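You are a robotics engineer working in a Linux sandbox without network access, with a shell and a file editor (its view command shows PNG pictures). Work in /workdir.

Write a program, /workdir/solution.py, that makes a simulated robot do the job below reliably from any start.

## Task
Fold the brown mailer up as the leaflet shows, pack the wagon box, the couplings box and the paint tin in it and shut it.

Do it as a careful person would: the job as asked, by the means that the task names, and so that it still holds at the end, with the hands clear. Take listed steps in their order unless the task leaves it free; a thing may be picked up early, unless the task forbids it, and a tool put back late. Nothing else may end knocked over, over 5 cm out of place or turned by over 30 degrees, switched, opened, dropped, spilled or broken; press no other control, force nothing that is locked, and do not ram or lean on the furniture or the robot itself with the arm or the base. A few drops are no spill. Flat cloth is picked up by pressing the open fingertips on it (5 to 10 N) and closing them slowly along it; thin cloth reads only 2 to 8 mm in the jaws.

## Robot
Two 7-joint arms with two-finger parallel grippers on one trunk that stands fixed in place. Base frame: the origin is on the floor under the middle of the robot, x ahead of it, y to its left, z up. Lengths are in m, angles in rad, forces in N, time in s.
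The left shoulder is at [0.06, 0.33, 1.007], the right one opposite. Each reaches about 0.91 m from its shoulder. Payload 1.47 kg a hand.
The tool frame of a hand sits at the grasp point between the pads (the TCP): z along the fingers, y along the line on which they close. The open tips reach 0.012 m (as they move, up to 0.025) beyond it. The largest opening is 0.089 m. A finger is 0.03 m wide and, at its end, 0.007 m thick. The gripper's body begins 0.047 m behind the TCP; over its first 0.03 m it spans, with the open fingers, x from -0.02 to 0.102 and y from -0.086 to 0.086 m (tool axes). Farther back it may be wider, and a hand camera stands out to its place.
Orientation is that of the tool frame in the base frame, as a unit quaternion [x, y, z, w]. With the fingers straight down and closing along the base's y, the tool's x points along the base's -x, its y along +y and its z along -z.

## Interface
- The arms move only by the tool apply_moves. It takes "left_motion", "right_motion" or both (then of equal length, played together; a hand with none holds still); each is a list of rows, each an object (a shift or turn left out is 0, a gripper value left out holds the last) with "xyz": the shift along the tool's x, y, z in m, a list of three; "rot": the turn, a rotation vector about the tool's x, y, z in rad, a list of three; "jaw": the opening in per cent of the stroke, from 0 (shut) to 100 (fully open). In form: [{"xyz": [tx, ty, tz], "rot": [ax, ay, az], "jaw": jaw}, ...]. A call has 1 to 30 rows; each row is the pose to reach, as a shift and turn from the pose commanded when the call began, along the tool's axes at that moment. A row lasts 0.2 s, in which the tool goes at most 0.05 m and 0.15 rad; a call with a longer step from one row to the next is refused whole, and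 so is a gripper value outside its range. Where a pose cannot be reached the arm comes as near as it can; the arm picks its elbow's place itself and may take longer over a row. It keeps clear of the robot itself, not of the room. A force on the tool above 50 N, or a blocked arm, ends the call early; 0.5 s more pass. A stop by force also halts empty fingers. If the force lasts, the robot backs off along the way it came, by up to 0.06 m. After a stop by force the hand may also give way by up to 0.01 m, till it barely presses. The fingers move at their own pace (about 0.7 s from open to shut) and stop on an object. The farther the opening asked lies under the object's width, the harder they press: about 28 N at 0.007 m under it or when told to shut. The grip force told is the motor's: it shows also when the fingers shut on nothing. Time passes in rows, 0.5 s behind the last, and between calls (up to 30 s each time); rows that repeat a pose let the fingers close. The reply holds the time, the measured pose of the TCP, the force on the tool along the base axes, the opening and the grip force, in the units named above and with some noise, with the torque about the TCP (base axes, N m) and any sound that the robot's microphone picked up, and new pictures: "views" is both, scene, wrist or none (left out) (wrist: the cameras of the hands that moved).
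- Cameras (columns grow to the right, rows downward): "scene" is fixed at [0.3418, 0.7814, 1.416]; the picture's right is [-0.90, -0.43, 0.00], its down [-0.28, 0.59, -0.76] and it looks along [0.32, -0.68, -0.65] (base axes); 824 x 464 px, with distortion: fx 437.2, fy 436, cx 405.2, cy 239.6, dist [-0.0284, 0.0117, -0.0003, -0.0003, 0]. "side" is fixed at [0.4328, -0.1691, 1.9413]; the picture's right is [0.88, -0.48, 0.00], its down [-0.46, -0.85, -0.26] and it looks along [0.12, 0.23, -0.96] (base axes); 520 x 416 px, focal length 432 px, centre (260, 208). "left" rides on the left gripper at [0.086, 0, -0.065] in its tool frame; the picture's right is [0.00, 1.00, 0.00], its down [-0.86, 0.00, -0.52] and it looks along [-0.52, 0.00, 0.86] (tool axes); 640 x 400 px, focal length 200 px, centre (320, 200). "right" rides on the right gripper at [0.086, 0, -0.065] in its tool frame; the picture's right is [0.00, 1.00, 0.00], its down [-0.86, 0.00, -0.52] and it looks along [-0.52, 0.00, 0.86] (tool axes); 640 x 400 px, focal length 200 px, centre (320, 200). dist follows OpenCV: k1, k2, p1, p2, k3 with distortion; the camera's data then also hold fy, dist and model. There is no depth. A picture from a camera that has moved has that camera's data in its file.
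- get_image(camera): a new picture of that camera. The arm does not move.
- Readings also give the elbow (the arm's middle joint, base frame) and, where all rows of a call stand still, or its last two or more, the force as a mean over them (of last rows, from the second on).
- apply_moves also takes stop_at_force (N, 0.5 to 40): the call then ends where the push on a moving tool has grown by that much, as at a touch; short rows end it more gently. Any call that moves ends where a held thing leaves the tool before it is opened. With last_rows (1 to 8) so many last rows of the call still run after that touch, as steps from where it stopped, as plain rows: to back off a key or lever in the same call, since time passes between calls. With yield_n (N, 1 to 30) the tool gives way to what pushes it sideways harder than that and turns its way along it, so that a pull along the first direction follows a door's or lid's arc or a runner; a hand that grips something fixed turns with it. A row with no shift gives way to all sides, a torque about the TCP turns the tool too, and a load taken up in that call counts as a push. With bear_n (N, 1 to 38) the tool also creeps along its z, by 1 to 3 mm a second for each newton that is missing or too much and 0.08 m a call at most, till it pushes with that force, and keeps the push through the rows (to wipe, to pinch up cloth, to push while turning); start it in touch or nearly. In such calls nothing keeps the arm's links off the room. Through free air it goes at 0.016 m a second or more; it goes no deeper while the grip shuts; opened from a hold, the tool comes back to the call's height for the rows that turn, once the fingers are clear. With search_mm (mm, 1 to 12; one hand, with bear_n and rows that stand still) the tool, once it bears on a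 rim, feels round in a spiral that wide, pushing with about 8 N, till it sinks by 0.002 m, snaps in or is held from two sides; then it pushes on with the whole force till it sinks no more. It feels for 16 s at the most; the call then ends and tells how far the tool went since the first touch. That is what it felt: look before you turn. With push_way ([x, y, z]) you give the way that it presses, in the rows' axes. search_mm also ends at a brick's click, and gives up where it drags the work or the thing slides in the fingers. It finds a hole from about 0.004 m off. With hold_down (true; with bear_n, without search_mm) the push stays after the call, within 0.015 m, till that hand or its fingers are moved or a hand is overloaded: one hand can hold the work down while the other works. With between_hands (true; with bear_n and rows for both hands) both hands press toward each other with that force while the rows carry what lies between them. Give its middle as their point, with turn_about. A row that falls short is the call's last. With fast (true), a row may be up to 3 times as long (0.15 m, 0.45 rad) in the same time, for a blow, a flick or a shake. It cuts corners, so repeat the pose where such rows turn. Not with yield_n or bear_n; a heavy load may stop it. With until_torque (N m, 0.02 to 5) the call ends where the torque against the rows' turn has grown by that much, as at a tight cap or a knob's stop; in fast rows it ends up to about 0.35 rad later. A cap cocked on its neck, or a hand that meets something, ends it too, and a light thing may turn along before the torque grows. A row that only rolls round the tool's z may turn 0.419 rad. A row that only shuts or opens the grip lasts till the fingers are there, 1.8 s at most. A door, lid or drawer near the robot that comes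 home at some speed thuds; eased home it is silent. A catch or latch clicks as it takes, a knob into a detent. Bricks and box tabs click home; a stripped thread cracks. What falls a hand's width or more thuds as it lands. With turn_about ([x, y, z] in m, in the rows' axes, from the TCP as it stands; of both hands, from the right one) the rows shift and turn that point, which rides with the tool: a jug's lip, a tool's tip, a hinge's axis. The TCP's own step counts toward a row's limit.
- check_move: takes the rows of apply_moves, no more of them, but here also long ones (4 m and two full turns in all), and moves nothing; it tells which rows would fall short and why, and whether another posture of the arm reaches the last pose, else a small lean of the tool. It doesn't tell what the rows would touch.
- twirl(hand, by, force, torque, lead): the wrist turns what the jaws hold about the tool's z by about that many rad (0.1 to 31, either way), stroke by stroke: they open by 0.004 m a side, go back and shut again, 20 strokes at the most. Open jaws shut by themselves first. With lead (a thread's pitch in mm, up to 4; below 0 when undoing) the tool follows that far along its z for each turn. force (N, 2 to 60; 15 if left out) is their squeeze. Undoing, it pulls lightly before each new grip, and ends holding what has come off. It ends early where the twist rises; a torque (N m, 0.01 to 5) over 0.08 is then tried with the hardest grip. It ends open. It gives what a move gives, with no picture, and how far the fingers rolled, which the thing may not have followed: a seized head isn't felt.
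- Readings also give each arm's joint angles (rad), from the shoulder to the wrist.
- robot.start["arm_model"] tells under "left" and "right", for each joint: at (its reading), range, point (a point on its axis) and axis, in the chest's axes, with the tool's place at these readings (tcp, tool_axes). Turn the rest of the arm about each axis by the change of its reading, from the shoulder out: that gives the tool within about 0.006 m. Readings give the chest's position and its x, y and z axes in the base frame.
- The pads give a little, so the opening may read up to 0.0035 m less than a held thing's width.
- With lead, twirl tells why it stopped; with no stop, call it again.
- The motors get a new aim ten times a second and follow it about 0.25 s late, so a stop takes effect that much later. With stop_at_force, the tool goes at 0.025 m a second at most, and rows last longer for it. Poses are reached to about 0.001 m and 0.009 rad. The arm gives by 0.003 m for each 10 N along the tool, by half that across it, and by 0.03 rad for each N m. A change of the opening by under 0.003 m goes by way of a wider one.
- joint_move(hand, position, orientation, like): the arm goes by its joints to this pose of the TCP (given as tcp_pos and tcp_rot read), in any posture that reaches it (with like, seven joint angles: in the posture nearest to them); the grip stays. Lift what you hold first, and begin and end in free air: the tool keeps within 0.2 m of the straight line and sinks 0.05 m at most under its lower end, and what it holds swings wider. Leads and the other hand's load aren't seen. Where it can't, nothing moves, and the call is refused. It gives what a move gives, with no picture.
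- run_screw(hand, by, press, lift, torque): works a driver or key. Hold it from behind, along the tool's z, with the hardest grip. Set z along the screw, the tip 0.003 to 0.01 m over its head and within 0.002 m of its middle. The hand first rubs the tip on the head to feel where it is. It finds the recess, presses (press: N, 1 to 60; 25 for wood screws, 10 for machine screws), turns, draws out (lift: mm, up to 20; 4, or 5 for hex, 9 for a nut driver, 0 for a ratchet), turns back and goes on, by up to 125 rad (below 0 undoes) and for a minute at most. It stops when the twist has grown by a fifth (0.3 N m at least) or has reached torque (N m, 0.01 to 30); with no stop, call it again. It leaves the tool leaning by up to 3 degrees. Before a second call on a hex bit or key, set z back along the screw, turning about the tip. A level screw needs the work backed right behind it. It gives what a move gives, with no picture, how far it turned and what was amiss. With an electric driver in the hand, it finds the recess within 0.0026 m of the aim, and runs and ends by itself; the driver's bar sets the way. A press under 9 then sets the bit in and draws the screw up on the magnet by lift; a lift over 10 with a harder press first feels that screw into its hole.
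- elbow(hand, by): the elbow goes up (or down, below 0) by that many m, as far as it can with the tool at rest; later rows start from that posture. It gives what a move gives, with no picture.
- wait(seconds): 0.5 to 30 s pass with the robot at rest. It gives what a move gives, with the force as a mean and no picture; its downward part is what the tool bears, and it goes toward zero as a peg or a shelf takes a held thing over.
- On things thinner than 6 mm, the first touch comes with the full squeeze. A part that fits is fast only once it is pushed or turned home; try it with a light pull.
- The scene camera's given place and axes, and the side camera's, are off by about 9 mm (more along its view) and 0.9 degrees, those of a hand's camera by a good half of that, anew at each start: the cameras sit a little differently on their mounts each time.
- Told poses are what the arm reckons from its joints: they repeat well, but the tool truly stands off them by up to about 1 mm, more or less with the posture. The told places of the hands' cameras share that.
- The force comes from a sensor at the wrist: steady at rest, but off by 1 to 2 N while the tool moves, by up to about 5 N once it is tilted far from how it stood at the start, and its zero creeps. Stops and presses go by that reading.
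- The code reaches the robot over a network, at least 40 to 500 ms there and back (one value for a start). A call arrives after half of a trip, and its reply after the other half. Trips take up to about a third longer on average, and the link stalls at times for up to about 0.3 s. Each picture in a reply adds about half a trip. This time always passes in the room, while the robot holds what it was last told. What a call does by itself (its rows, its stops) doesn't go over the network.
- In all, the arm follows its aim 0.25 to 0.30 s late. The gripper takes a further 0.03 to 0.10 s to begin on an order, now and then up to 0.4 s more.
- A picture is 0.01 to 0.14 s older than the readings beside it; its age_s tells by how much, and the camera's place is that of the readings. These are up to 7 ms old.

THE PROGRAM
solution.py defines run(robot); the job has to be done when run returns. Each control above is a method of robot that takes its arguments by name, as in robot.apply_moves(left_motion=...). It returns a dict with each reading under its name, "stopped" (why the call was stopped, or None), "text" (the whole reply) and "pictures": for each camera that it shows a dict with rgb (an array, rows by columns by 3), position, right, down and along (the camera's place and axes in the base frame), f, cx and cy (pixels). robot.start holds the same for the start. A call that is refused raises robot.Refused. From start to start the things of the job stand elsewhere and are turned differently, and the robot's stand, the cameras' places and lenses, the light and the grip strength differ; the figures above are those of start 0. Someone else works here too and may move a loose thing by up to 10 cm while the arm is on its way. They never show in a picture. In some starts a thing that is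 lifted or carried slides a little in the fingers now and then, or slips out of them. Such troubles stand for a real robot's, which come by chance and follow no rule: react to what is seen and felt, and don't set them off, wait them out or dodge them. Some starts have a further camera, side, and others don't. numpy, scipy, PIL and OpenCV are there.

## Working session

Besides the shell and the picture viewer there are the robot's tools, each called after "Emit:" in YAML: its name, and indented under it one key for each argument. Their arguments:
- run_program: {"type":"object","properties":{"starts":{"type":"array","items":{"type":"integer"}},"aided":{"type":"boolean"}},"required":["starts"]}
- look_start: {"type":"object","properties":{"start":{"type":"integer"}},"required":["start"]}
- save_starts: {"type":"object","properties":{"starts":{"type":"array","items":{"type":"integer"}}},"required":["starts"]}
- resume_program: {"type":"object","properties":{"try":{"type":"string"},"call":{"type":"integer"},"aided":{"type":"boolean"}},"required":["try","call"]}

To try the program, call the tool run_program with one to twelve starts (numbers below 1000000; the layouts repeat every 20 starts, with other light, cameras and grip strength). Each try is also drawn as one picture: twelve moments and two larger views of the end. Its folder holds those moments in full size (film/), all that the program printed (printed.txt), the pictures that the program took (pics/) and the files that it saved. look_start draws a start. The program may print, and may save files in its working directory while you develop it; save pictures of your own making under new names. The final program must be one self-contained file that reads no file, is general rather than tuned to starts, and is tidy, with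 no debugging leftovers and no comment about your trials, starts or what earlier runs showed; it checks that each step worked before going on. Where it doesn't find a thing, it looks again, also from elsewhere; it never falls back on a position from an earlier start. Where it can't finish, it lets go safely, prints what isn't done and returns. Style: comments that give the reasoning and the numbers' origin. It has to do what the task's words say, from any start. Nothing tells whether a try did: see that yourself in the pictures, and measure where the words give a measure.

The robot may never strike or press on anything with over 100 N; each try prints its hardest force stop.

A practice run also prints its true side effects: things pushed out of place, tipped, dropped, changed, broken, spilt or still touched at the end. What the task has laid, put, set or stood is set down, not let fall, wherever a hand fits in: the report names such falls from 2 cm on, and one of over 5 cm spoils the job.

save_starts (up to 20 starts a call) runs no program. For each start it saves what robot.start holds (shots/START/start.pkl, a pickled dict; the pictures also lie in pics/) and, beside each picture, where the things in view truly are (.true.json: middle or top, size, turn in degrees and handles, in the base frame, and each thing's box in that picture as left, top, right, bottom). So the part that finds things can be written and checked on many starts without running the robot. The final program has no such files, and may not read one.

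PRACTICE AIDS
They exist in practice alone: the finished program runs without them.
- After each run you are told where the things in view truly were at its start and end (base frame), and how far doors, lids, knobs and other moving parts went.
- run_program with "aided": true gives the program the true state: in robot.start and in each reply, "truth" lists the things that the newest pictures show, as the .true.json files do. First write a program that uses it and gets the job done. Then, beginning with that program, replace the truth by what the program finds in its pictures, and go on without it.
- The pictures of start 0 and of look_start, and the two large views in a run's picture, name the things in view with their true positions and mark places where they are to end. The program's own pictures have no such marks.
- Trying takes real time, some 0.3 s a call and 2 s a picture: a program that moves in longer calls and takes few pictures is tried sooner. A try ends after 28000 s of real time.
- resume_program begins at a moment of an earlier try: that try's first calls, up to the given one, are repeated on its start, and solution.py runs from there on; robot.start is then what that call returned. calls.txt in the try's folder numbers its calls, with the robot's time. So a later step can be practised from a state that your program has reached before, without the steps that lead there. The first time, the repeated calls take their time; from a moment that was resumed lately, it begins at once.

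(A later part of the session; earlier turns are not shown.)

```bash
cd /workdir && sed -i 's/(liw|low|lwt|rlw|bw|fw)/(rlw|bw|fw)/' sh_ && ./sh_ 073
```

```text
LOOK v0 (440,224,739.6,-91) err front=71 back=60 lid=36 tuck=54 lfe=83 lbe=85 lo=17 lt=26 rfe=82 rbe=86 ro=47 rt=46 ri=65
on ears L e[0 1 3] F[ 0 -1  6] w89 | lbe=67 lfe=72 liw=4 low=15 lwt=20 l=-23 rbe=78 rfe=82 B=59.3 F=72.6 M[-0.  1.  2.] -1 0
again L e[0 1 3] F[-1 -1  6] w89 | lbe=67 lfe=72 liw=4 low=15 lwt=20 rbe=78 rfe=82 riw=54 row=70 rwt=41 B=59.3 F=73.2 M[-0.  1.  2.] -1 0
upright L e[0 1 4] F[-1 -1  7] w80 | lbe=67 lfe=72 liw=4 low=15 lwt=20 rbe=80 rfe=84 riw=54 row=69 rwt=41 B=66.5 F=80.2 M[-0.  1.  2.] -1 0
upright L e[0 1 4] F[-1 -1  7] w72 | lbe=68 lfe=72 liw=4 low=15 lwt=20 rbe=82 rfe=87 riw=54 row=69 rwt=41 B=73.7 F=88.3 M[-0.  1.  2.] -1 0
RESUME stopped in row 1 (left hand): the held thing left the tool; the comman 0
upright L e[0 0 3] F[-1 -2  9] w62 | lbe=67 lfe=72 liw=4 lwt=20 rbe=82 rfe=89 riw=54 row=69 rwt=41 B=75.5 F=92.3 M[-0.  2.  3.] -1 1
upright L e[0 1 2] F[0 0 8] w52 | lbe=67 lfe=71 liw=4 low=10 lwt=20 rbe=84 rfe=87 riw=54 row=68 rwt=41 B=80.8 F=87.1 M[-0.  2.  3.] -1 1
upright L e[0 1 2] F[-1 -1  8] w44 | lbe=67 lfe=72 liw=4 low=9 lwt=20 rbe=86 rfe=88 riw=54 row=68 rwt=41 B=84.3 F=90.0 M[-0.  2.  3.] -1 1
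up L e[1 1 2] F[0 0 8] w44 F[1 0 1] w60 | lbe=68 lfe=72 liw=4 low=9 lwt=20 rbe=88 rfe=89 riw=54 row=84 rwt=41 B=84.9 F=90.0 M[-0.  2.  2.] -1 0
mid L e[0 0 2] F[ 0 -1  8] w44 F[1 0 2] w46 | lbe=67 lfe=72 liw=4 low=8 lwt=20 rbe=89 rfe=89 riw=80 row=86 rwt=53 B=85.4 F=90.0 M[-1.  1.  1.] -2 0
low0 L e[0 0 2] F[-1 -1  8] w44 F[-1  0  1] w30 | lbe=67 lfe=72 liw=4 low=8 lwt=20 rbe=89 rfe=89 riw=97 row=88 rwt=63 B=85.4 F=90.0 M[-1.  1.  1.] -2 0
low L e[0 1 1] F[ 0 -1  7] w44 F[-2  0  0] w12 | lbe=68 lfe=74 liw=4 low=9 lwt=20 rbe=90 rfe=90 riw=112 row=90 rwt=66 B=84.9 F=90.0 M[-0.  1.  5.] -2 2
pinch L e[1 0 2] F[ 1 -1  7] w44 F[0 2 1] w10 | lbe=66 lfe=70 liw=4 low=8 lwt=20 rbe=90 rfe=90 riw=112 row=90 rwt=68 B=84.9 F=90.0 M[1. 1. 2.] -1 0
stroked L e[1 0 2] F[1 0 7] w44 F[0 1 9] w10 | lbe=65 lfe=70 liw=4 low=8 lwt=20 rbe=90 rfe=90 riw=112 row=90 rwt=68 B=84.9 F=90.0 M[1. 1. 1.] -1 0
open L e[0 0 1] F[0 0 7] w44 | lbe=65 lfe=69 liw=4 low=8 lwt=20 rbe=89 rfe=89 riw=99 row=88 rwt=59 B=84.3 F=90.0 M[2. 2. 4.] -1 2
RESUME stopped in row 4 (left hand): the held thing left the tool; the comman 3
empty 14.7
TROUBLE the side wall has sprung up between the jaws ['act:1505', 'side_wall:1014']
LOOK v2 (434,231,739.6,-94) err[-1.1  0.2  0.4] front=71 back=60 lid=37 tuck=53 lfe=83 lbe=85 lo=17 lt=26 rfe=82 rbe=86 ro=50 rt=46 ri=65
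on ears L e[0 1 3] F[ 0 -1  4] w89 | lbe=61 lfe=64 liw=3 low=14 lwt=20 l=-23 rfe=82 riw=67 B=59.8 F=70.0 M[0. 0. 2.] -0 0
again L e[0 1 2] F[ 0 -1  5] w89 | lbe=61 lfe=63 liw=3 low=14 lwt=20 rbe=79 rfe=82 riw=63 row=72 rwt=38 B=57.2 F=70.0 M[0. 0. 2.] -0 1
upright L e[-1  2  5] F[-1 -1  8] w81 | lbe=60 lfe=63 liw=3 low=14 lwt=20 rbe=79 rfe=84 riw=63 row=71 rwt=38 B=60.6 F=76.0 M[0. 0. 2.] -0 1
upright L e[-1  2  4] F[-1 -1  8] w70 | lbe=60 lfe=63 liw=3 low=14 lwt=20 rbe=82 rfe=87 riw=63 row=71 rwt=38 B=70.7 F=85.9 M[0. 0. 3.] -0 1
upright L e[-1  2  4] F[-1 -1  6] w60 | lbe=61 lfe=63 liw=3 low=10 lwt=20 rbe=84 rfe=87 riw=63 row=71 rwt=38 B=77.9 F=85.9 M[0. 0. 3.] -0 1
upright L e[0 2 4] F[-1 -1  7] w52 | lbe=61 lfe=63 liw=3 low=9 lwt=20 rbe=85 rfe=88 riw=63 row=71 rwt=38 B=82.0 F=88.2 M[0. 0. 3.] -0 1
upright L e[0 2 3] F[-1 -1  6] w42 | lbe=62 lfe=63 low=9 lwt=20 rbe=87 rfe=87 riw=63 row=70 rwt=38 B=87.2 F=87.6 M[0. 0. 4.] -0 1
up L e[0 2 3] F[-1 -1  6] w43 | lbe=66 lfe=68 low=9 lwt=20 rbe=88 rfe=88 riw=63 row=82 rwt=38 B=86.6 F=87.7 M[-4. -0.  2.] -0 0
mid L e[0 2 3] F[-1 -1  6] w43 F[-1  0  2] w48 | lbe=65 lfe=68 low=9 lwt=20 rbe=89 rfe=89 riw=84 row=84 rwt=49 B=86.6 F=87.7 M[-4. -0.  1.] -1 0
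low0 L e[0 2 3] F[-1  0  6] w43 F[-1  1  1] w32 | lbe=64 lfe=67 low=9 lwt=20 rbe=89 rfe=89 riw=99 row=88 rwt=60 B=87.1 F=87.7 M[-3.  0.  1.] -0 0
low L e[0 1 3] F[-1 -1  5] w42 F[-2  0  0] w11 | lbe=64 lfe=66 liw=3 low=9 lwt=20 rbe=90 rfe=90 riw=114 row=90 rwt=64 B=86.8 F=88.1 M[-1.  0.  6.] -0 3
pinch L e[0 2 3] F[ 0 -1  6] w43 F[-1  1 -1] w9 | lbe=61 lfe=63 liw=3 low=9 lwt=20 rbe=90 rfe=90 riw=114 row=90 rwt=65 B=86.6 F=87.6 M[0. 0. 3.] -0 1
stroked L e[0 2 3] F[ 0 -1  6] w43 F[1 1 8] w9 | lbe=60 lfe=62 liw=3 low=9 lwt=20 rbe=90 rfe=90 riw=114 row=90 rwt=66 B=86.6 F=87.7 M[0. 0. 1.] -0 0
open L e[0 2 3] F[-1 -1  6] w42 | lbe=59 lfe=61 liw=3 low=9 lwt=20 rbe=89 rfe=89 riw=98 row=88 rwt=59 B=86.6 F=88.2 M[1. 1. 4.] -0 1
empty 16.299999999999997
TROUBLE the side wall has sprung up between the jaws ['act:1505', 'side_wall:1014']
LOOK v4 (429,230,739.6,-96) err[-1.   0.2  0.4] front=70 back=60 lid=36 tuck=61 lfe=83 lbe=85 lo=17 lt=26 rfe=82 rbe=86 ro=50 rt=46 ri=65
on ears L e[-1  2  2] F[ 0 -1  6] w89 | lbe=61 lfe=64 liw=3 low=12 lwt=20 l=-23 rfe=82 riw=68 B=59.7 F=70.5 M[-0.  1.  2.] -1 0
again L e[0 1 2] F[ 0 -1  5] w89 | lbe=61 lfe=64 liw=3 low=12 lwt=20 rbe=78 rfe=82 riw=66 row=71 rwt=37 B=58.4 F=70.0 M[-0.  1.  2.] -1 0 
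upright L e[-1  2  4] F[-1 -1  7] w80 | lbe=61 lfe=64 liw=3 low=12 lwt=20 rbe=80 rfe=84 riw=66 row=71 rwt=37 B=63.9 F=77.8 M[-0.  1.  2.] -1 0 
upright L e[-1  1  3] F[-1 -1  7] w72 | lbe=61 lfe=64 liw=3 low=12 lwt=20 rbe=82 rfe=86 riw=66 row=70 rwt=37 B=72.5 F=85.3 M[-0.  1.  3.] -1 1 
upright L e[-1  2  3] F[ 0 -1  6] w60 | lbe=61 lfe=64 liw=3 low=10 lwt=20 rbe=84 rfe=87 riw=66 row=70 rwt=37 B=79.6 F=85.9 M[-0.  1.  3.] -1 1 
upright L e[-1  2  3] F[ 0 -1  7] w52 | lbe=62 lfe=64 low=9 lwt=20 rbe=86 rfe=87 riw=66 row=69 rwt=37 B=84.3 F=87.6 M[-0.  1.  3.] -1 1 
upright L e[0 0 1] F[-1  0  3] w44 | lbe=61 lfe=65 liw=3 low=8 lwt=20 rbe=78 rfe=88 riw=66 row=67 rwt=37 B=59.9 F=89.2 M[-1. -0.  4.] 0 2 
up | lbe=62 lfe=70 low=9 lwt=20 rbe=78 rfe=82 riw=67 row=51 rwt=38 B=55.0 F=72.3 M[-35.  -8.   3.] -1 2 
HEARD ['right hand out of reach, approached as far as the arm can: row 2 (row 2: joint 1, 7 at its end (1 is at the shoulder); short by 0.005 m and 0.087 rad)']
HEARD ['right hand out of reach, approached as far as the arm can: row 1 (row 1: joint 1, 7 at its end (1 is at the shoulder); short by 0.005 m and 0.087 rad)']
HEARD ['right hand out of reach, approached as far as the arm can: row 1 (row 1: joint 1, 7 at its end (1 is at the shoulder); short by 0.005 m and 0.087 rad)']
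HEARD ['right hand out of reach, approached as far as the arm can: row 1 (row 1: joint 1, 7 at its end (1 is at the shoulder); short by 0.005 m and 0.087 rad)']
HEARD ['right hand out of reach, approached as far as the arm can: row 1 (row 1: joint 1, 7 at its end (1 is at the shoulder); short by 0.005 m and 0.087 rad)']
HEARD ['right hand out of reach, approached as far as the arm can: row 1 (row 1: joint 1, 7 at its end (1 is at the shoulder); short by 0.005 m and 0.087 rad)']
HEARD ['right hand out of reach, approached as far as the arm can: row 1 (row 1: joint 1, 7 at its end (1 is at the shoulder); short by 0.005 m and 0.087 rad)']
HEARD ['right hand out of reach, approached as far as the arm can: row 1 (row 1: joint 1, 7 at its end (1 is at the shoulder); short by 0.005 m and 0.087 rad)']
HEARD ['right hand out of reach, approached as far as the arm can: row 1 (row 1: joint 1, 7 at its end (1 is at the shoulder); short by 0.005 m and 0.087 rad)']
HEARD ['right hand out of reach, approached as far as the arm can: row 1 (row 1: joint 1, 7 at its end (1 is at the shoulder); short by 0.005 m and 0.087 rad)']
HEARD ['right hand out of reach, approached as far as the arm can: row 1 (row 1: joint 1, 7 at its end (1 is at the shoulder); short by 0.005 m and 0.087 rad)']
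HEARD ['right hand out of reach, approached as far as the arm can: row 1 (row 1: joint 1, 7 at its end (1 is at the shoulder); short by 0.005 m and 0.087 rad)']
HEARD ['right hand out of reach, approached as far as the arm can: row 1 (row 1: joint 1, 7 at its end (1 is at the shoulder); short by 0.005 m and 0.087 rad)']
HEARD ['right hand out of reach, approached as far as the arm can: row 1 (row 1: joint 1, 7 at its end (1 is at the shoulder); short by 0.005 m and 0.087 rad)']
HEARD ['right hand out of reach, approached as far as the arm can: row 1 (row 1: joint 1, 7 at its end (1 is at the shoulder); short by 0.005 m and 0.087 rad)']
HEARD ['right hand out of reach, approached as far as the arm can: row 1 (row 1: joint 1, 7 at its end (1 is at the shoulder); short by 0.005 m and 0.087 rad)']
HEARD ['right hand out of reach, approached as far as the arm can: row 1 (row 1: joint 1, 7 at its end (1 is at the shoulder); short by 0.005 m and 0.087 rad)']
HEARD ['right hand out of reach, approached as far as the arm can: row 1 (row 1: joint 1, 7 at its end (1 is at the shoulder); short by 0.005 m and 0.087 rad)']
HEARD ['right hand out of reach, approached as far as the arm can: row 1 (row 1: joint 1, 7 at its end (1 is at the shoulder); short by 0.005 m and 0.087 rad)']
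HEARD ['right hand out of reach, approached as far as the arm can: row 1 (row 1: joint 1, 7 at its end (1 is at the shoulder); short by 0.005 m and 0.087 rad)']
HEARD ['right hand out of reach, approached as far as the arm can: row 1 (row 1: joint 1, 7 at its end (1 is at the shoulder); short by 0.005 m and 0.087 rad)']
HEARD ['right hand out of reach, approached as far as the arm can: row 1 (row 1: joint 1, 7 at its end (1 is at the shoulder); short by 0.005 m and 0.087 rad)']
HEARD ['right hand out of reach, approached as far as the arm can: row 1 (row 1: joint 1, 7 at its end (1 is at the shoulder); short by 0.005 m and 0.087 rad)']
HEARD ['right hand out of reach, approached as far as the arm can: row 1 (row 1: joint 1, 7 at its end (1 is at the shoulder); short by 0.005 m and 0.087 rad)']
HEARD ['right hand out of reach, approached as far as the arm can: row 1 (row 1: joint 1, 7 at its end (1 is at the shoulder); short by 0.005 m and 0.087 rad)']
HEARD ['right hand out of reach, approached as far as the arm can: row 1 (row 1: joint 1, 7 at its end (1 is at the shoulder); short by 0.005 m and 0.087 rad)']
HEARD ['right hand out of reach, approached as far as the arm can: row 1 (row 1: joint 1, 7 at its end (1 is at the shoulder); short by 0.005 m and 0.087 rad)']
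HEARD ['right hand out of reach, approached as far as the arm can: row 1 (row 1: joint 1, 7 at its end (1 is at the shoulder); short by 0.005 m and 0.087 rad)']
HEARD ['right hand out of reach, approached as far as the arm can: row 1 (row 1: joint 1, 7 at its end (1 is at the shoulder); short by 0.005 m and 0.087 rad)']
HEARD ['right hand out of reach, approached as far as the arm can: row 1 (row 1: joint 1, 7 at its end (1 is at the shoulder); short by 0.005 m and 0.087 rad)']
HEARD ['right hand out of reach, approached as far as the arm can: row 1 (row 1: joint 1, 7 at its end (1 is at the shoulder); short by 0.005 m and 0.087 rad)']
HEARD ['right hand out of reach, approached as far as the arm can: row 1 (row 1: joint 1, 7 at its end (1 is at the shoulder); short by 0.005 m and 0.087 rad)']
HEARD ['right hand out of reach, approached as far as the arm can: row 1 (row 1: joint 1, 7 at its end (1 is at the shoulder); short by 0.005 m and 0.087 rad)']
HEARD ['right hand out of reach, approached as far as the arm can: row 1 (row 1: joint 1, 7 at its end (1 is at the shoulder); short by 0.005 m and 0.087 rad)']
HEARD ['right hand out of reach, approached as far as the arm can: row 1 (row 1: joint 1, 7 at its end (1 is at the shoulder); short by 0.005 m and 0.087 rad)']
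HEARD ['right hand out of reach, approached as far as the arm can: row 1 (row 1: joint 1, 7 at its end (1 is at the shoulder); short by 0.005 m and 0.087 rad)']
HEARD ['right hand out of reach, approached as far as the arm can: row 1 (row 1: joint 1, 7 at its end (1 is at the shoulder); short by 0.005 m and 0.087 rad)']
HEARD ['right hand out of reach, approached as far as the arm can: row 1 (row 1: joint 1, 7 at its end (1 is at the shoulder); short by 0.005 m and 0.087 rad)']
HEARD ['right hand out of reach, approached as far as the arm can: row 1 (row 1: joint 1, 7 at its end (1 is at the shoulder); short by 0.005 m and 0.087 rad)']
HEARD ['right hand out of reach, approached as far as the arm can: row 1 (row 1: joint 1, 7 at its end (1 is at the shoulder); short by 0.005 m and 0.087 rad)']
HEARD ['right hand out of reach, approached as far as the arm can: row 1 (row 1: joint 1, 7 at its end (1 is at the shoulder); short by 0.005 m and 0.087 rad)']
HEARD ['right hand out of reach, approached as far as the arm can: row 1 (row 1: joint 1, 7 at its end (1 is at the shoulder); short by 0.005 m and 0.087 rad)']
HEARD ['right hand out of reach, approached as far as the arm can: row 1 (row 1: joint 1, 7 at its end (1 is at the shoulder); short by 0.005 m and 0.087 rad)']
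HEARD ['right hand out of reach, approached as far as the arm can: row 1 (row 1: joint 1, 7 at its end (1 is at the shoulder); short by 0.005 m and 0.087 rad)']
HEARD ['right hand out of reach, approached as far as the arm can: row 1 (row 1: joint 1, 7 at its end (1 is at the shoulder); short by 0.005 m and 0.087 rad)']
HEARD ['right hand out of reach, approached as far as the arm can: row 1 (row 1: joint 1, 7 at its end (1 is at the shoulder); short by 0.005 m and 0.087 rad)']
HEARD ['right hand out of reach, approached as far as the arm can: row 1 (row 1: joint 1, 7 at its end (1 is at the shoulder); short by 0.005 m and 0.087 rad)']
HEARD ['right hand out of reach, approached as far as the arm can: row 1 (row 1: joint 1, 7 at its end (1 is at the shoulder); short by 0.005 m and 0.087 rad)']
HEARD ['right hand out of reach, approached as far as the arm can: row 1 (row 1: joint 1, 7 at its end (1 is at the shoulder); short by 0.005 m and 0.087 rad)']
HEARD ['right hand out of reach, approached as far as the arm can: row 1 (row 1: joint 1, 7 at its end (1 is at the shoulder); short by 0.005 m and 0.087 rad)']
HEARD ['right hand out of reach, approached as far as the arm can: row 1 (row 1: joint 1, 7 at its end (1 is at the shoulder); short by 0.005 m and 0.087 rad)']
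HEARD ['right hand out of reach, approached as far as the arm can: row 1 (row 1: joint 1, 7 at its end (1 is at the shoulder); short by 0.005 m and 0.087 rad)']
HEARD ['right hand out of reach, approached as far as the arm can: row 1 (row 1: joint 1, 7 at its end (1 is at the shoulder); short by 0.005 m and 0.087 rad)']
HEARD ['right hand out of reach, approached as far as the arm can: row 1 (row 1: joint 1, 7 at its end (1 is at the shoulder); short by 0.005 m and 0.087 rad)']
HEARD ['right hand out of reach, approached as far as the arm can: row 1 (row 1: joint 1, 7 at its end (1 is at the shoulder); short by 0.005 m and 0.087 rad)']
HEARD ['right hand out of reach, approached as far as the arm can: row 1 (row 1: joint 1, 7 at its end (1 is at the shoulder); short by 0.005 m and 0.087 rad)']
HEARD ['right hand out of reach, approached as far as the arm can: row 1 (row 1: joint 1, 7 at its end (1 is at the shoulder); short by 0.005 m and 0.087 rad)']
HEARD ['right hand out of reach, approached as far as the arm can: row 1 (row 1: joint 1, 7 at its end (1 is at the shoulder); short by 0.005 m and 0.087 rad)']
< truncated lines 104-22442 >
... (row 1: joint 1, 7 at its end (1 is at the shoulder); short by 0.005 m and 0.087 rad)']
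HEARD ['right hand out of reach, approached as far as the arm can: row 1 (row 1: joint 1, 7 at its end (1 is at the shoulder); short by 0.005 m and 0.087 rad)']
HEARD ['right hand out of reach, approached as far as the arm can: row 1 (row 1: joint 1, 7 at its end (1 is at the shoulder); short by 0.005 m and 0.087 rad)']
HEARD ['right hand out of reach, approached as far as the arm can: row 1 (row 1: joint 1, 7 at its end (1 is at the shoulder); short by 0.005 m and 0.087 rad)']
HEARD ['right hand out of reach, approached as far as the arm can: row 1 (row 1: joint 1, 7 at its end (1 is at the shoulder); short by 0.005 m and 0.087 rad)']
HEARD ['right hand out of reach, approached as far as the arm can: row 1 (row 1: joint 1, 7 at its end (1 is at the shoulder); short by 0.005 m and 0.087 rad)']
HEARD ['right hand out of reach, approached as far as the arm can: row 1 (row 1: joint 1, 7 at its end (1 is at the shoulder); short by 0.005 m and 0.087 rad)']
HEARD ['right hand out of reach, approached as far as the arm can: row 1 (row 1: joint 1, 7 at its end (1 is at the shoulder); short by 0.005 m and 0.087 rad)']
HEARD ['right hand out of reach, approached as far as the arm can: row 1 (row 1: joint 1, 7 at its end (1 is at the shoulder); short by 0.005 m and 0.087 rad)']
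HEARD ['right hand out of reach, approached as far as the arm can: row 1 (row 1: joint 1, 7 at its end (1 is at the shoulder); short by 0.005 m and 0.087 rad)']
HEARD ['right hand out of reach, approached as far as the arm can: row 1 (row 1: joint 1, 7 at its end (1 is at the shoulder); short by 0.005 m and 0.087 rad)']
HEARD ['right hand out of reach, approached as far as the arm can: row 1 (row 1: joint 1, 7 at its end (1 is at the shoulder); short by 0.005 m and 0.087 rad)']
HEARD ['right hand out of reach, approached as far as the arm can: row 1 (row 1: joint 1, 7 at its end (1 is at the shoulder); short by 0.005 m and 0.087 rad)']
HEARD ['right hand out of reach, approached as far as the arm can: row 1 (row 1: joint 1, 7 at its end (1 is at the shoulder); short by 0.005 m and 0.087 rad)']
HEARD ['right hand out of reach, approached as far as the arm can: row 1 (row 1: joint 1, 7 at its end (1 is at the shoulder); short by 0.005 m and 0.087 rad)']
HEARD ['right hand out of reach, approached as far as the arm can: row 1 (row 1: joint 1, 7 at its end (1 is at the shoulder); short by 0.005 m and 0.087 rad)']
HEARD ['right hand out of reach, approached as far as the arm can: row 1 (row 1: joint 1, 7 at its end (1 is at the shoulder); short by 0.005 m and 0.087 rad)']
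HEARD ['right hand out of reach, approached as far as the arm can: row 1 (row 1: joint 1, 7 at its end (1 is at the shoulder); short by 0.005 m and 0.087 rad)']
HEARD ['right hand out of reach, approached as far as the arm can: row 1 (row 1: joint 1, 7 at its end (1 is at the shoulder); short by 0.005 m and 0.087 rad)']
HEARD ['right hand out of reach, approached as far as the arm can: row 1 (row 1: joint 1, 7 at its end (1 is at the shoulder); short by 0.005 m and 0.087 rad)']
HEARD ['right hand out of reach, approached as far as the arm can: row 1 (row 1: joint 1, 7 at its end (1 is at the shoulder); short by 0.005 m and 0.087 rad)']
HEARD ['right hand out of reach, approached as far as the arm can: row 1 (row 1: joint 1, 7 at its end (1 is at the shoulder); short by 0.005 m and 0.087 rad)']
HEARD ['right hand out of reach, approached as far as the arm can: row 1 (row 1: joint 1, 7 at its end (1 is at the shoulder); short by 0.005 m and 0.087 rad)']
HEARD ['right hand out of reach, approached as far as the arm can: row 1 (row 1: joint 1, 7 at its end (1 is at the shoulder); short by 0.005 m and 0.087 rad)']
HEARD ['right hand out of reach, approached as far as the arm can: row 1 (row 1: joint 1, 7 at its end (1 is at the shoulder); short by 0.005 m and 0.087 rad)']
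HEARD ['right hand out of reach, approached as far as the arm can: row 1 (row 1: joint 1, 7 at its end (1 is at the shoulder); short by 0.005 m and 0.087 rad)']
HEARD ['right hand out of reach, approached as far as the arm can: row 1 (row 1: joint 1, 7 at its end (1 is at the shoulder); short by 0.005 m and 0.087 rad)']
HEARD ['right hand out of reach, approached as far as the arm can: row 1 (row 1: joint 1, 7 at its end (1 is at the shoulder); short by 0.005 m and 0.087 rad)']
HEARD ['right hand out of reach, approached as far as the arm can: row 1 (row 1: joint 1, 7 at its end (1 is at the shoulder); short by 0.005 m and 0.087 rad)']
HEARD ['right hand out of reach, approached as far as the arm can: row 1 (row 1: joint 1, 7 at its end (1 is at the shoulder); short by 0.005 m and 0.087 rad)']
HEARD ['right hand out of reach, approached as far as the arm can: row 1 (row 1: joint 1, 7 at its end (1 is at the shoulder); short by 0.005 m and 0.087 rad)']
HEARD ['right hand out of reach, approached as far as the arm can: row 1 (row 1: joint 1, 7 at its end (1 is at the shoulder); short by 0.005 m and 0.087 rad)']
HEARD ['right hand out of reach, approached as far as the arm can: row 1 (row 1: joint 1, 7 at its end (1 is at the shoulder); short by 0.005 m and 0.087 rad)']
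HEARD ['right hand out of reach, approached as far as the arm can: row 1 (row 1: joint 1, 7 at its end (1 is at the shoulder); short by 0.005 m and 0.087 rad)']
HEARD ['right hand out of reach, approached as far as the arm can: row 1 (row 1: joint 1, 7 at its end (1 is at the shoulder); short by 0.005 m and 0.087 rad)']
HEARD ['right hand out of reach, approached as far as the arm can: row 1 (row 1: joint 1, 7 at its end (1 is at the shoulder); short by 0.005 m and 0.087 rad)']
HEARD ['right hand out of reach, approached as far as the arm can: row 1 (row 1: joint 1, 7 at its end (1 is at the shoulder); short by 0.005 m and 0.087 rad)']
HEARD ['right hand out of reach, approached as far as the arm can: row 1 (row 1: joint 1, 7 at its end (1 is at the shoulder); short by 0.005 m and 0.087 rad)']
HEARD ['right hand out of reach, approached as far as the arm can: row 1 (row 1: joint 1, 7 at its end (1 is at the shoulder); short by 0.005 m and 0.087 rad)']
HEARD ['right hand out of reach, approached as far as the arm can: row 1 (row 1: joint 1, 7 at its end (1 is at the shoulder); short by 0.005 m and 0.087 rad)']
HEARD ['right hand out of reach, approached as far as the arm can: row 1 (row 1: joint 1, 7 at its end (1 is at the shoulder); short by 0.005 m and 0.087 rad)']
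HEARD ['right hand out of reach, approached as far as the arm can: row 1 (row 1: joint 1, 7 at its end (1 is at the shoulder); short by 0.005 m and 0.087 rad)']
HEARD ['right hand out of reach, approached as far as the arm can: row 1 (row 1: joint 1, 7 at its end (1 is at the shoulder); short by 0.005 m and 0.087 rad)']
HEARD ['right hand out of reach, approached as far as the arm can: row 1 (row 1: joint 1, 7 at its end (1 is at the shoulder); short by 0.005 m and 0.087 rad)']
HEARD ['right hand out of reach, approached as far as the arm can: row 1 (row 1: joint 1, 7 at its end (1 is at the shoulder); short by 0.005 m and 0.087 rad)']
HEARD ['right hand out of reach, approached as far as the arm can: row 1 (row 1: joint 1, 7 at its end (1 is at the shoulder); short by 0.005 m and 0.087 rad)']
HEARD ['right hand out of reach, approached as far as the arm can: row 1 (row 1: joint 1, 7 at its end (1 is at the shoulder); short by 0.005 m and 0.087 rad)']
HEARD ['right hand out of reach, approached as far as the arm can: row 1 (row 1: joint 1, 7 at its end (1 is at the shoulder); short by 0.005 m and 0.087 rad)']
HEARD ['right hand out of reach, approached as far as the arm can: row 1 (row 1: joint 1, 7 at its end (1 is at the shoulder); short by 0.005 m and 0.087 rad)']
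HEARD ['right hand out of reach, approached as far as the arm can: row 1 (row 1: joint 1, 7 at its end (1 is at the shoulder); short by 0.005 m and 0.087 rad)']
HEARD ['right hand out of reach, approached as far as the arm can: row 1 (row 1: joint 1, 7 at its end (1 is at the shoulder); short by 0.005 m and 0.087 rad)']
HEARD ['right hand out of reach, approached as far as the arm can: row 1 (row 1: joint 1, 7 at its end (1 is at the shoulder); short by 0.005 m and 0.087 rad)']
HEARD ['right hand out of reach, approached as far as the arm can: row 1 (row 1: joint 1, 7 at its end (1 is at the shoulder); short by 0.005 m and 0.087 rad)']
HEARD ['right hand out of reach, approached as far as the arm can: row 1 (row 1: joint 1, 7 at its end (1 is at the shoulder); short by 0.005 m and 0.087 rad)']
HEARD ['right hand out of reach, approached as far as the arm can: row 1 (row 1: joint 1, 7 at its end (1 is at the shoulder); short by 0.005 m and 0.087 rad)']
HEARD ['right hand out of reach, approached as far as the arm can: row 1 (row 1: joint 1, 7 at its end (1 is at the shoulder); short by 0.005 m and 0.087 rad)']
HEARD ['right hand out of reach, approached as far as the arm can: row 1 (row 1: joint 1, 7 at its end (1 is at the shoulder); short by 0.005 m and 0.087 rad)']
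HEARD ['right hand out of reach, approached as far as the arm can: row 1 (row 1: joint 1, 7 at its end (1 is at the shoulder); short by 0.005 m and 0.087 rad)']
HEARD ['right hand out of reach, approached as far as the arm can: row 1 (row 1: joint 1, 7 at its end (1 is at the shoulder); short by 0.005 m and 0.087 rad)']
HEARD ['right hand out of reach, approached as far as the arm can: row 1 (row 1: joint 1, 7 at its end (1 is at the shoulder); short by 0.005 m and 0.087 rad)']
HEARD ['right hand out of reach, approached as far as the arm can: row 1 (row 1: joint 1, 7 at its end (1 is at the shoulder); short by 0.005 m and 0.087 rad)']
HEARD ['right hand out of reach, approached as far as the arm can: row 1 (row 1: joint 1, 7 at its end (1 is at the shoulder); short by 0.005 m and 0.087 rad)']
HEARD ['right hand out of reach, approached as far as the arm can: row 1 (row 1: joint 1, 7 at its end (1 is at the shoulder); short by 0.005 m and 0.087 rad)']
HEARD ['right hand out of reach, approached as far as the arm can: row 1 (row 1: joint 1, 7 at its end (1 is at the shoulder); short by 0.005 m and 0.087 rad)']
HEARD ['right hand out of reach, approached as far as the arm can: row 1 (row 1: joint 1, 7 at its end (1 is at the shoulder); short by 0.005 m and 0.087 rad)']
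HEARD ['right hand out of reach, approached as far as the arm can: row 1 (row 1: joint 1, 7 at its end (1 is at the shoulder); short by 0.005 m and 0.087 rad)']
HEARD ['right hand out of reach, approached as far as the arm can: row 1 (row 1: joint 1, 7 at its end (1 is at the shoulder); short by 0.005 m and 0.087 rad)']
HEARD ['right hand out of reach, approached as far as the arm can: row 1 (row 1: joint 1, 7 at its end (1 is at the shoulder); short by 0.005 m and 0.087 rad)']
HEARD ['right hand out of reach, approached as far as the arm can: row 1 (row 1: joint 1, 7 at its end (1 is at the shoulder); short by 0.005 m and 0.087 rad)']
HEARD ['right hand out of reach, approached as far as the arm can: row 1 (row 1: joint 1, 7 at its end (1 is at the shoulder); short by 0.005 m and 0.087 rad)']
HEARD ['right hand out of reach, approached as far as the arm can: row 1 (row 1: joint 1, 7 at its end (1 is at the shoulder); short by 0.005 m and 0.087 rad)']
HEARD ['right hand out of reach, approached as far as the arm can: row 1 (row 1: joint 1, 7 at its end (1 is at the shoulder); short by 0.005 m and 0.087 rad)']
HEARD ['right hand out of reach, approached as far as the arm can: row 1 (row 1: joint 1, 7 at its end (1 is at the shoulder); short by 0.005 m and 0.087 rad)']
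HEARD ['right hand out of reach, approached as far as the arm can: row 1 (row 1: joint 1, 7 at its end (1 is at the shoulder); short by 0.005 m and 0.087 rad)']
HEARD ['right hand out of reach, approached as far as the arm can: row 1 (row 1: joint 1, 7 at its end (1 is at the shoulder); short by 0.005 m and 0.087 rad)']
HEARD ['right hand out of reach, approached as far as the arm can: row 1 (row 1: joint 1, 7 at its end (1 is at the shoulder); short by 0.005 m and 0.087 rad)']
HEARD ['right hand out of reach, approached as far as the arm can: row 1 (row 1: joint 1, 7 at its end (1 is at the shoulder); short by 0.005 m and 0.087 rad)']
HEARD ['right hand out of reach, approached as far as the arm can: row 1 (row 1: joint 1, 7 at its end (1 is at the shoulder); short by 0.005 m and 0.087 rad)']
HEARD ['right hand out of reach, approached as far as the arm can: row 1 (row 1: joint 1, 7 at its end (1 is at the shoulder); short by 0.005 m and 0.087 rad)']
HEARD ['right hand out of reach, approached as far as the arm can: row 1 (row 1: joint 1, 7 at its end (1 is at the shoulder); short by 0.005 m and 0.087 rad)']
HEARD ['right hand out of reach, approached as far as the arm can: row 1 (row 1: joint 1, 7 at its end (1 is at the shoulder); short by 0.005 m and 0.087 rad)']
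HEARD ['right hand out of reach, approached as far as the arm can: row 1 (row 1: joint 1, 7 at its end (1 is at the shoulder); short by 0.005 m and 0.087 rad)']
HEARD ['right hand out of reach, approached as far as the arm can: row 1 (row 1: joint 1, 7 at its end (1 is at the shoulder); short by 0.005 m and 0.087 rad)']
HEARD ['right hand out of reach, approached as far as the arm can: row 1 (row 1: joint 1, 7 at its end (1 is at the shoulder); short by 0.005 m and 0.087 rad)']
HEARD ['right hand out of reach, approached as far as the arm can: row 1 (row 1: joint 1, 7 at its end (1 is at the shoulder); short by 0.005 m and 0.087 rad)']
HEARD ['right hand out of reach, approached as far as the arm can: row 1 (row 1: joint 1, 7 at its end (1 is at the shoulder); short by 0.005 m and 0.087 rad)']
HEARD ['right hand out of reach, approached as far as the arm can: row 1 (row 1: joint 1, 7 at its end (1 is at the shoulder); short by 0.005 m and 0.087 rad)']
HEARD ['right hand out of reach, approached as far as the arm can: row 1 (row 1: joint 1, 7 at its end (1 is at the shoulder); short by 0.005 m and 0.087 rad)']
HEARD ['right hand out of reach, approached as far as the arm can: row 1 (row 1: joint 1, 7 at its end (1 is at the shoulder); short by 0.005 m and 0.087 rad)']
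HEARD ['right hand out of reach, approached as far as the arm can: row 1 (row 1: joint 1, 7 at its end (1 is at the shoulder); short by 0.005 m and 0.087 rad)']
HEARD ['right hand out of reach, approached as far as the arm can: row 1 (row 1: joint 1, 7 at its end (1 is at the shoulder); short by 0.005 m and 0.087 rad)']
HEARD ['right hand out of reach, approached as far as the arm can: row 1 (row 1: joint 1, 7 at its end (1 is at the shoulder); short by 0.005 m and 0.087 rad)']
HEARD ['right hand out of reach, approached as far as the arm can: row 1 (row 1: joint 1, 7 at its end (1 is at the shoulder); short by 0.005 m and 0.087 rad)']
```

```bash
cd /workdir && cp final_066.py solution.py && python3 -m py_compile solution.py && md5sum solution.py runs/066_start120/solution.py; grep -c -E 'rows_to|pickle|RESUME|truth' solution.py
```

```text
c21adf57d48d1035f5a63f87737e756e  solution.py
c21adf57d48d1035f5a63f87737e756e  runs/066_start120/solution.py
0
```

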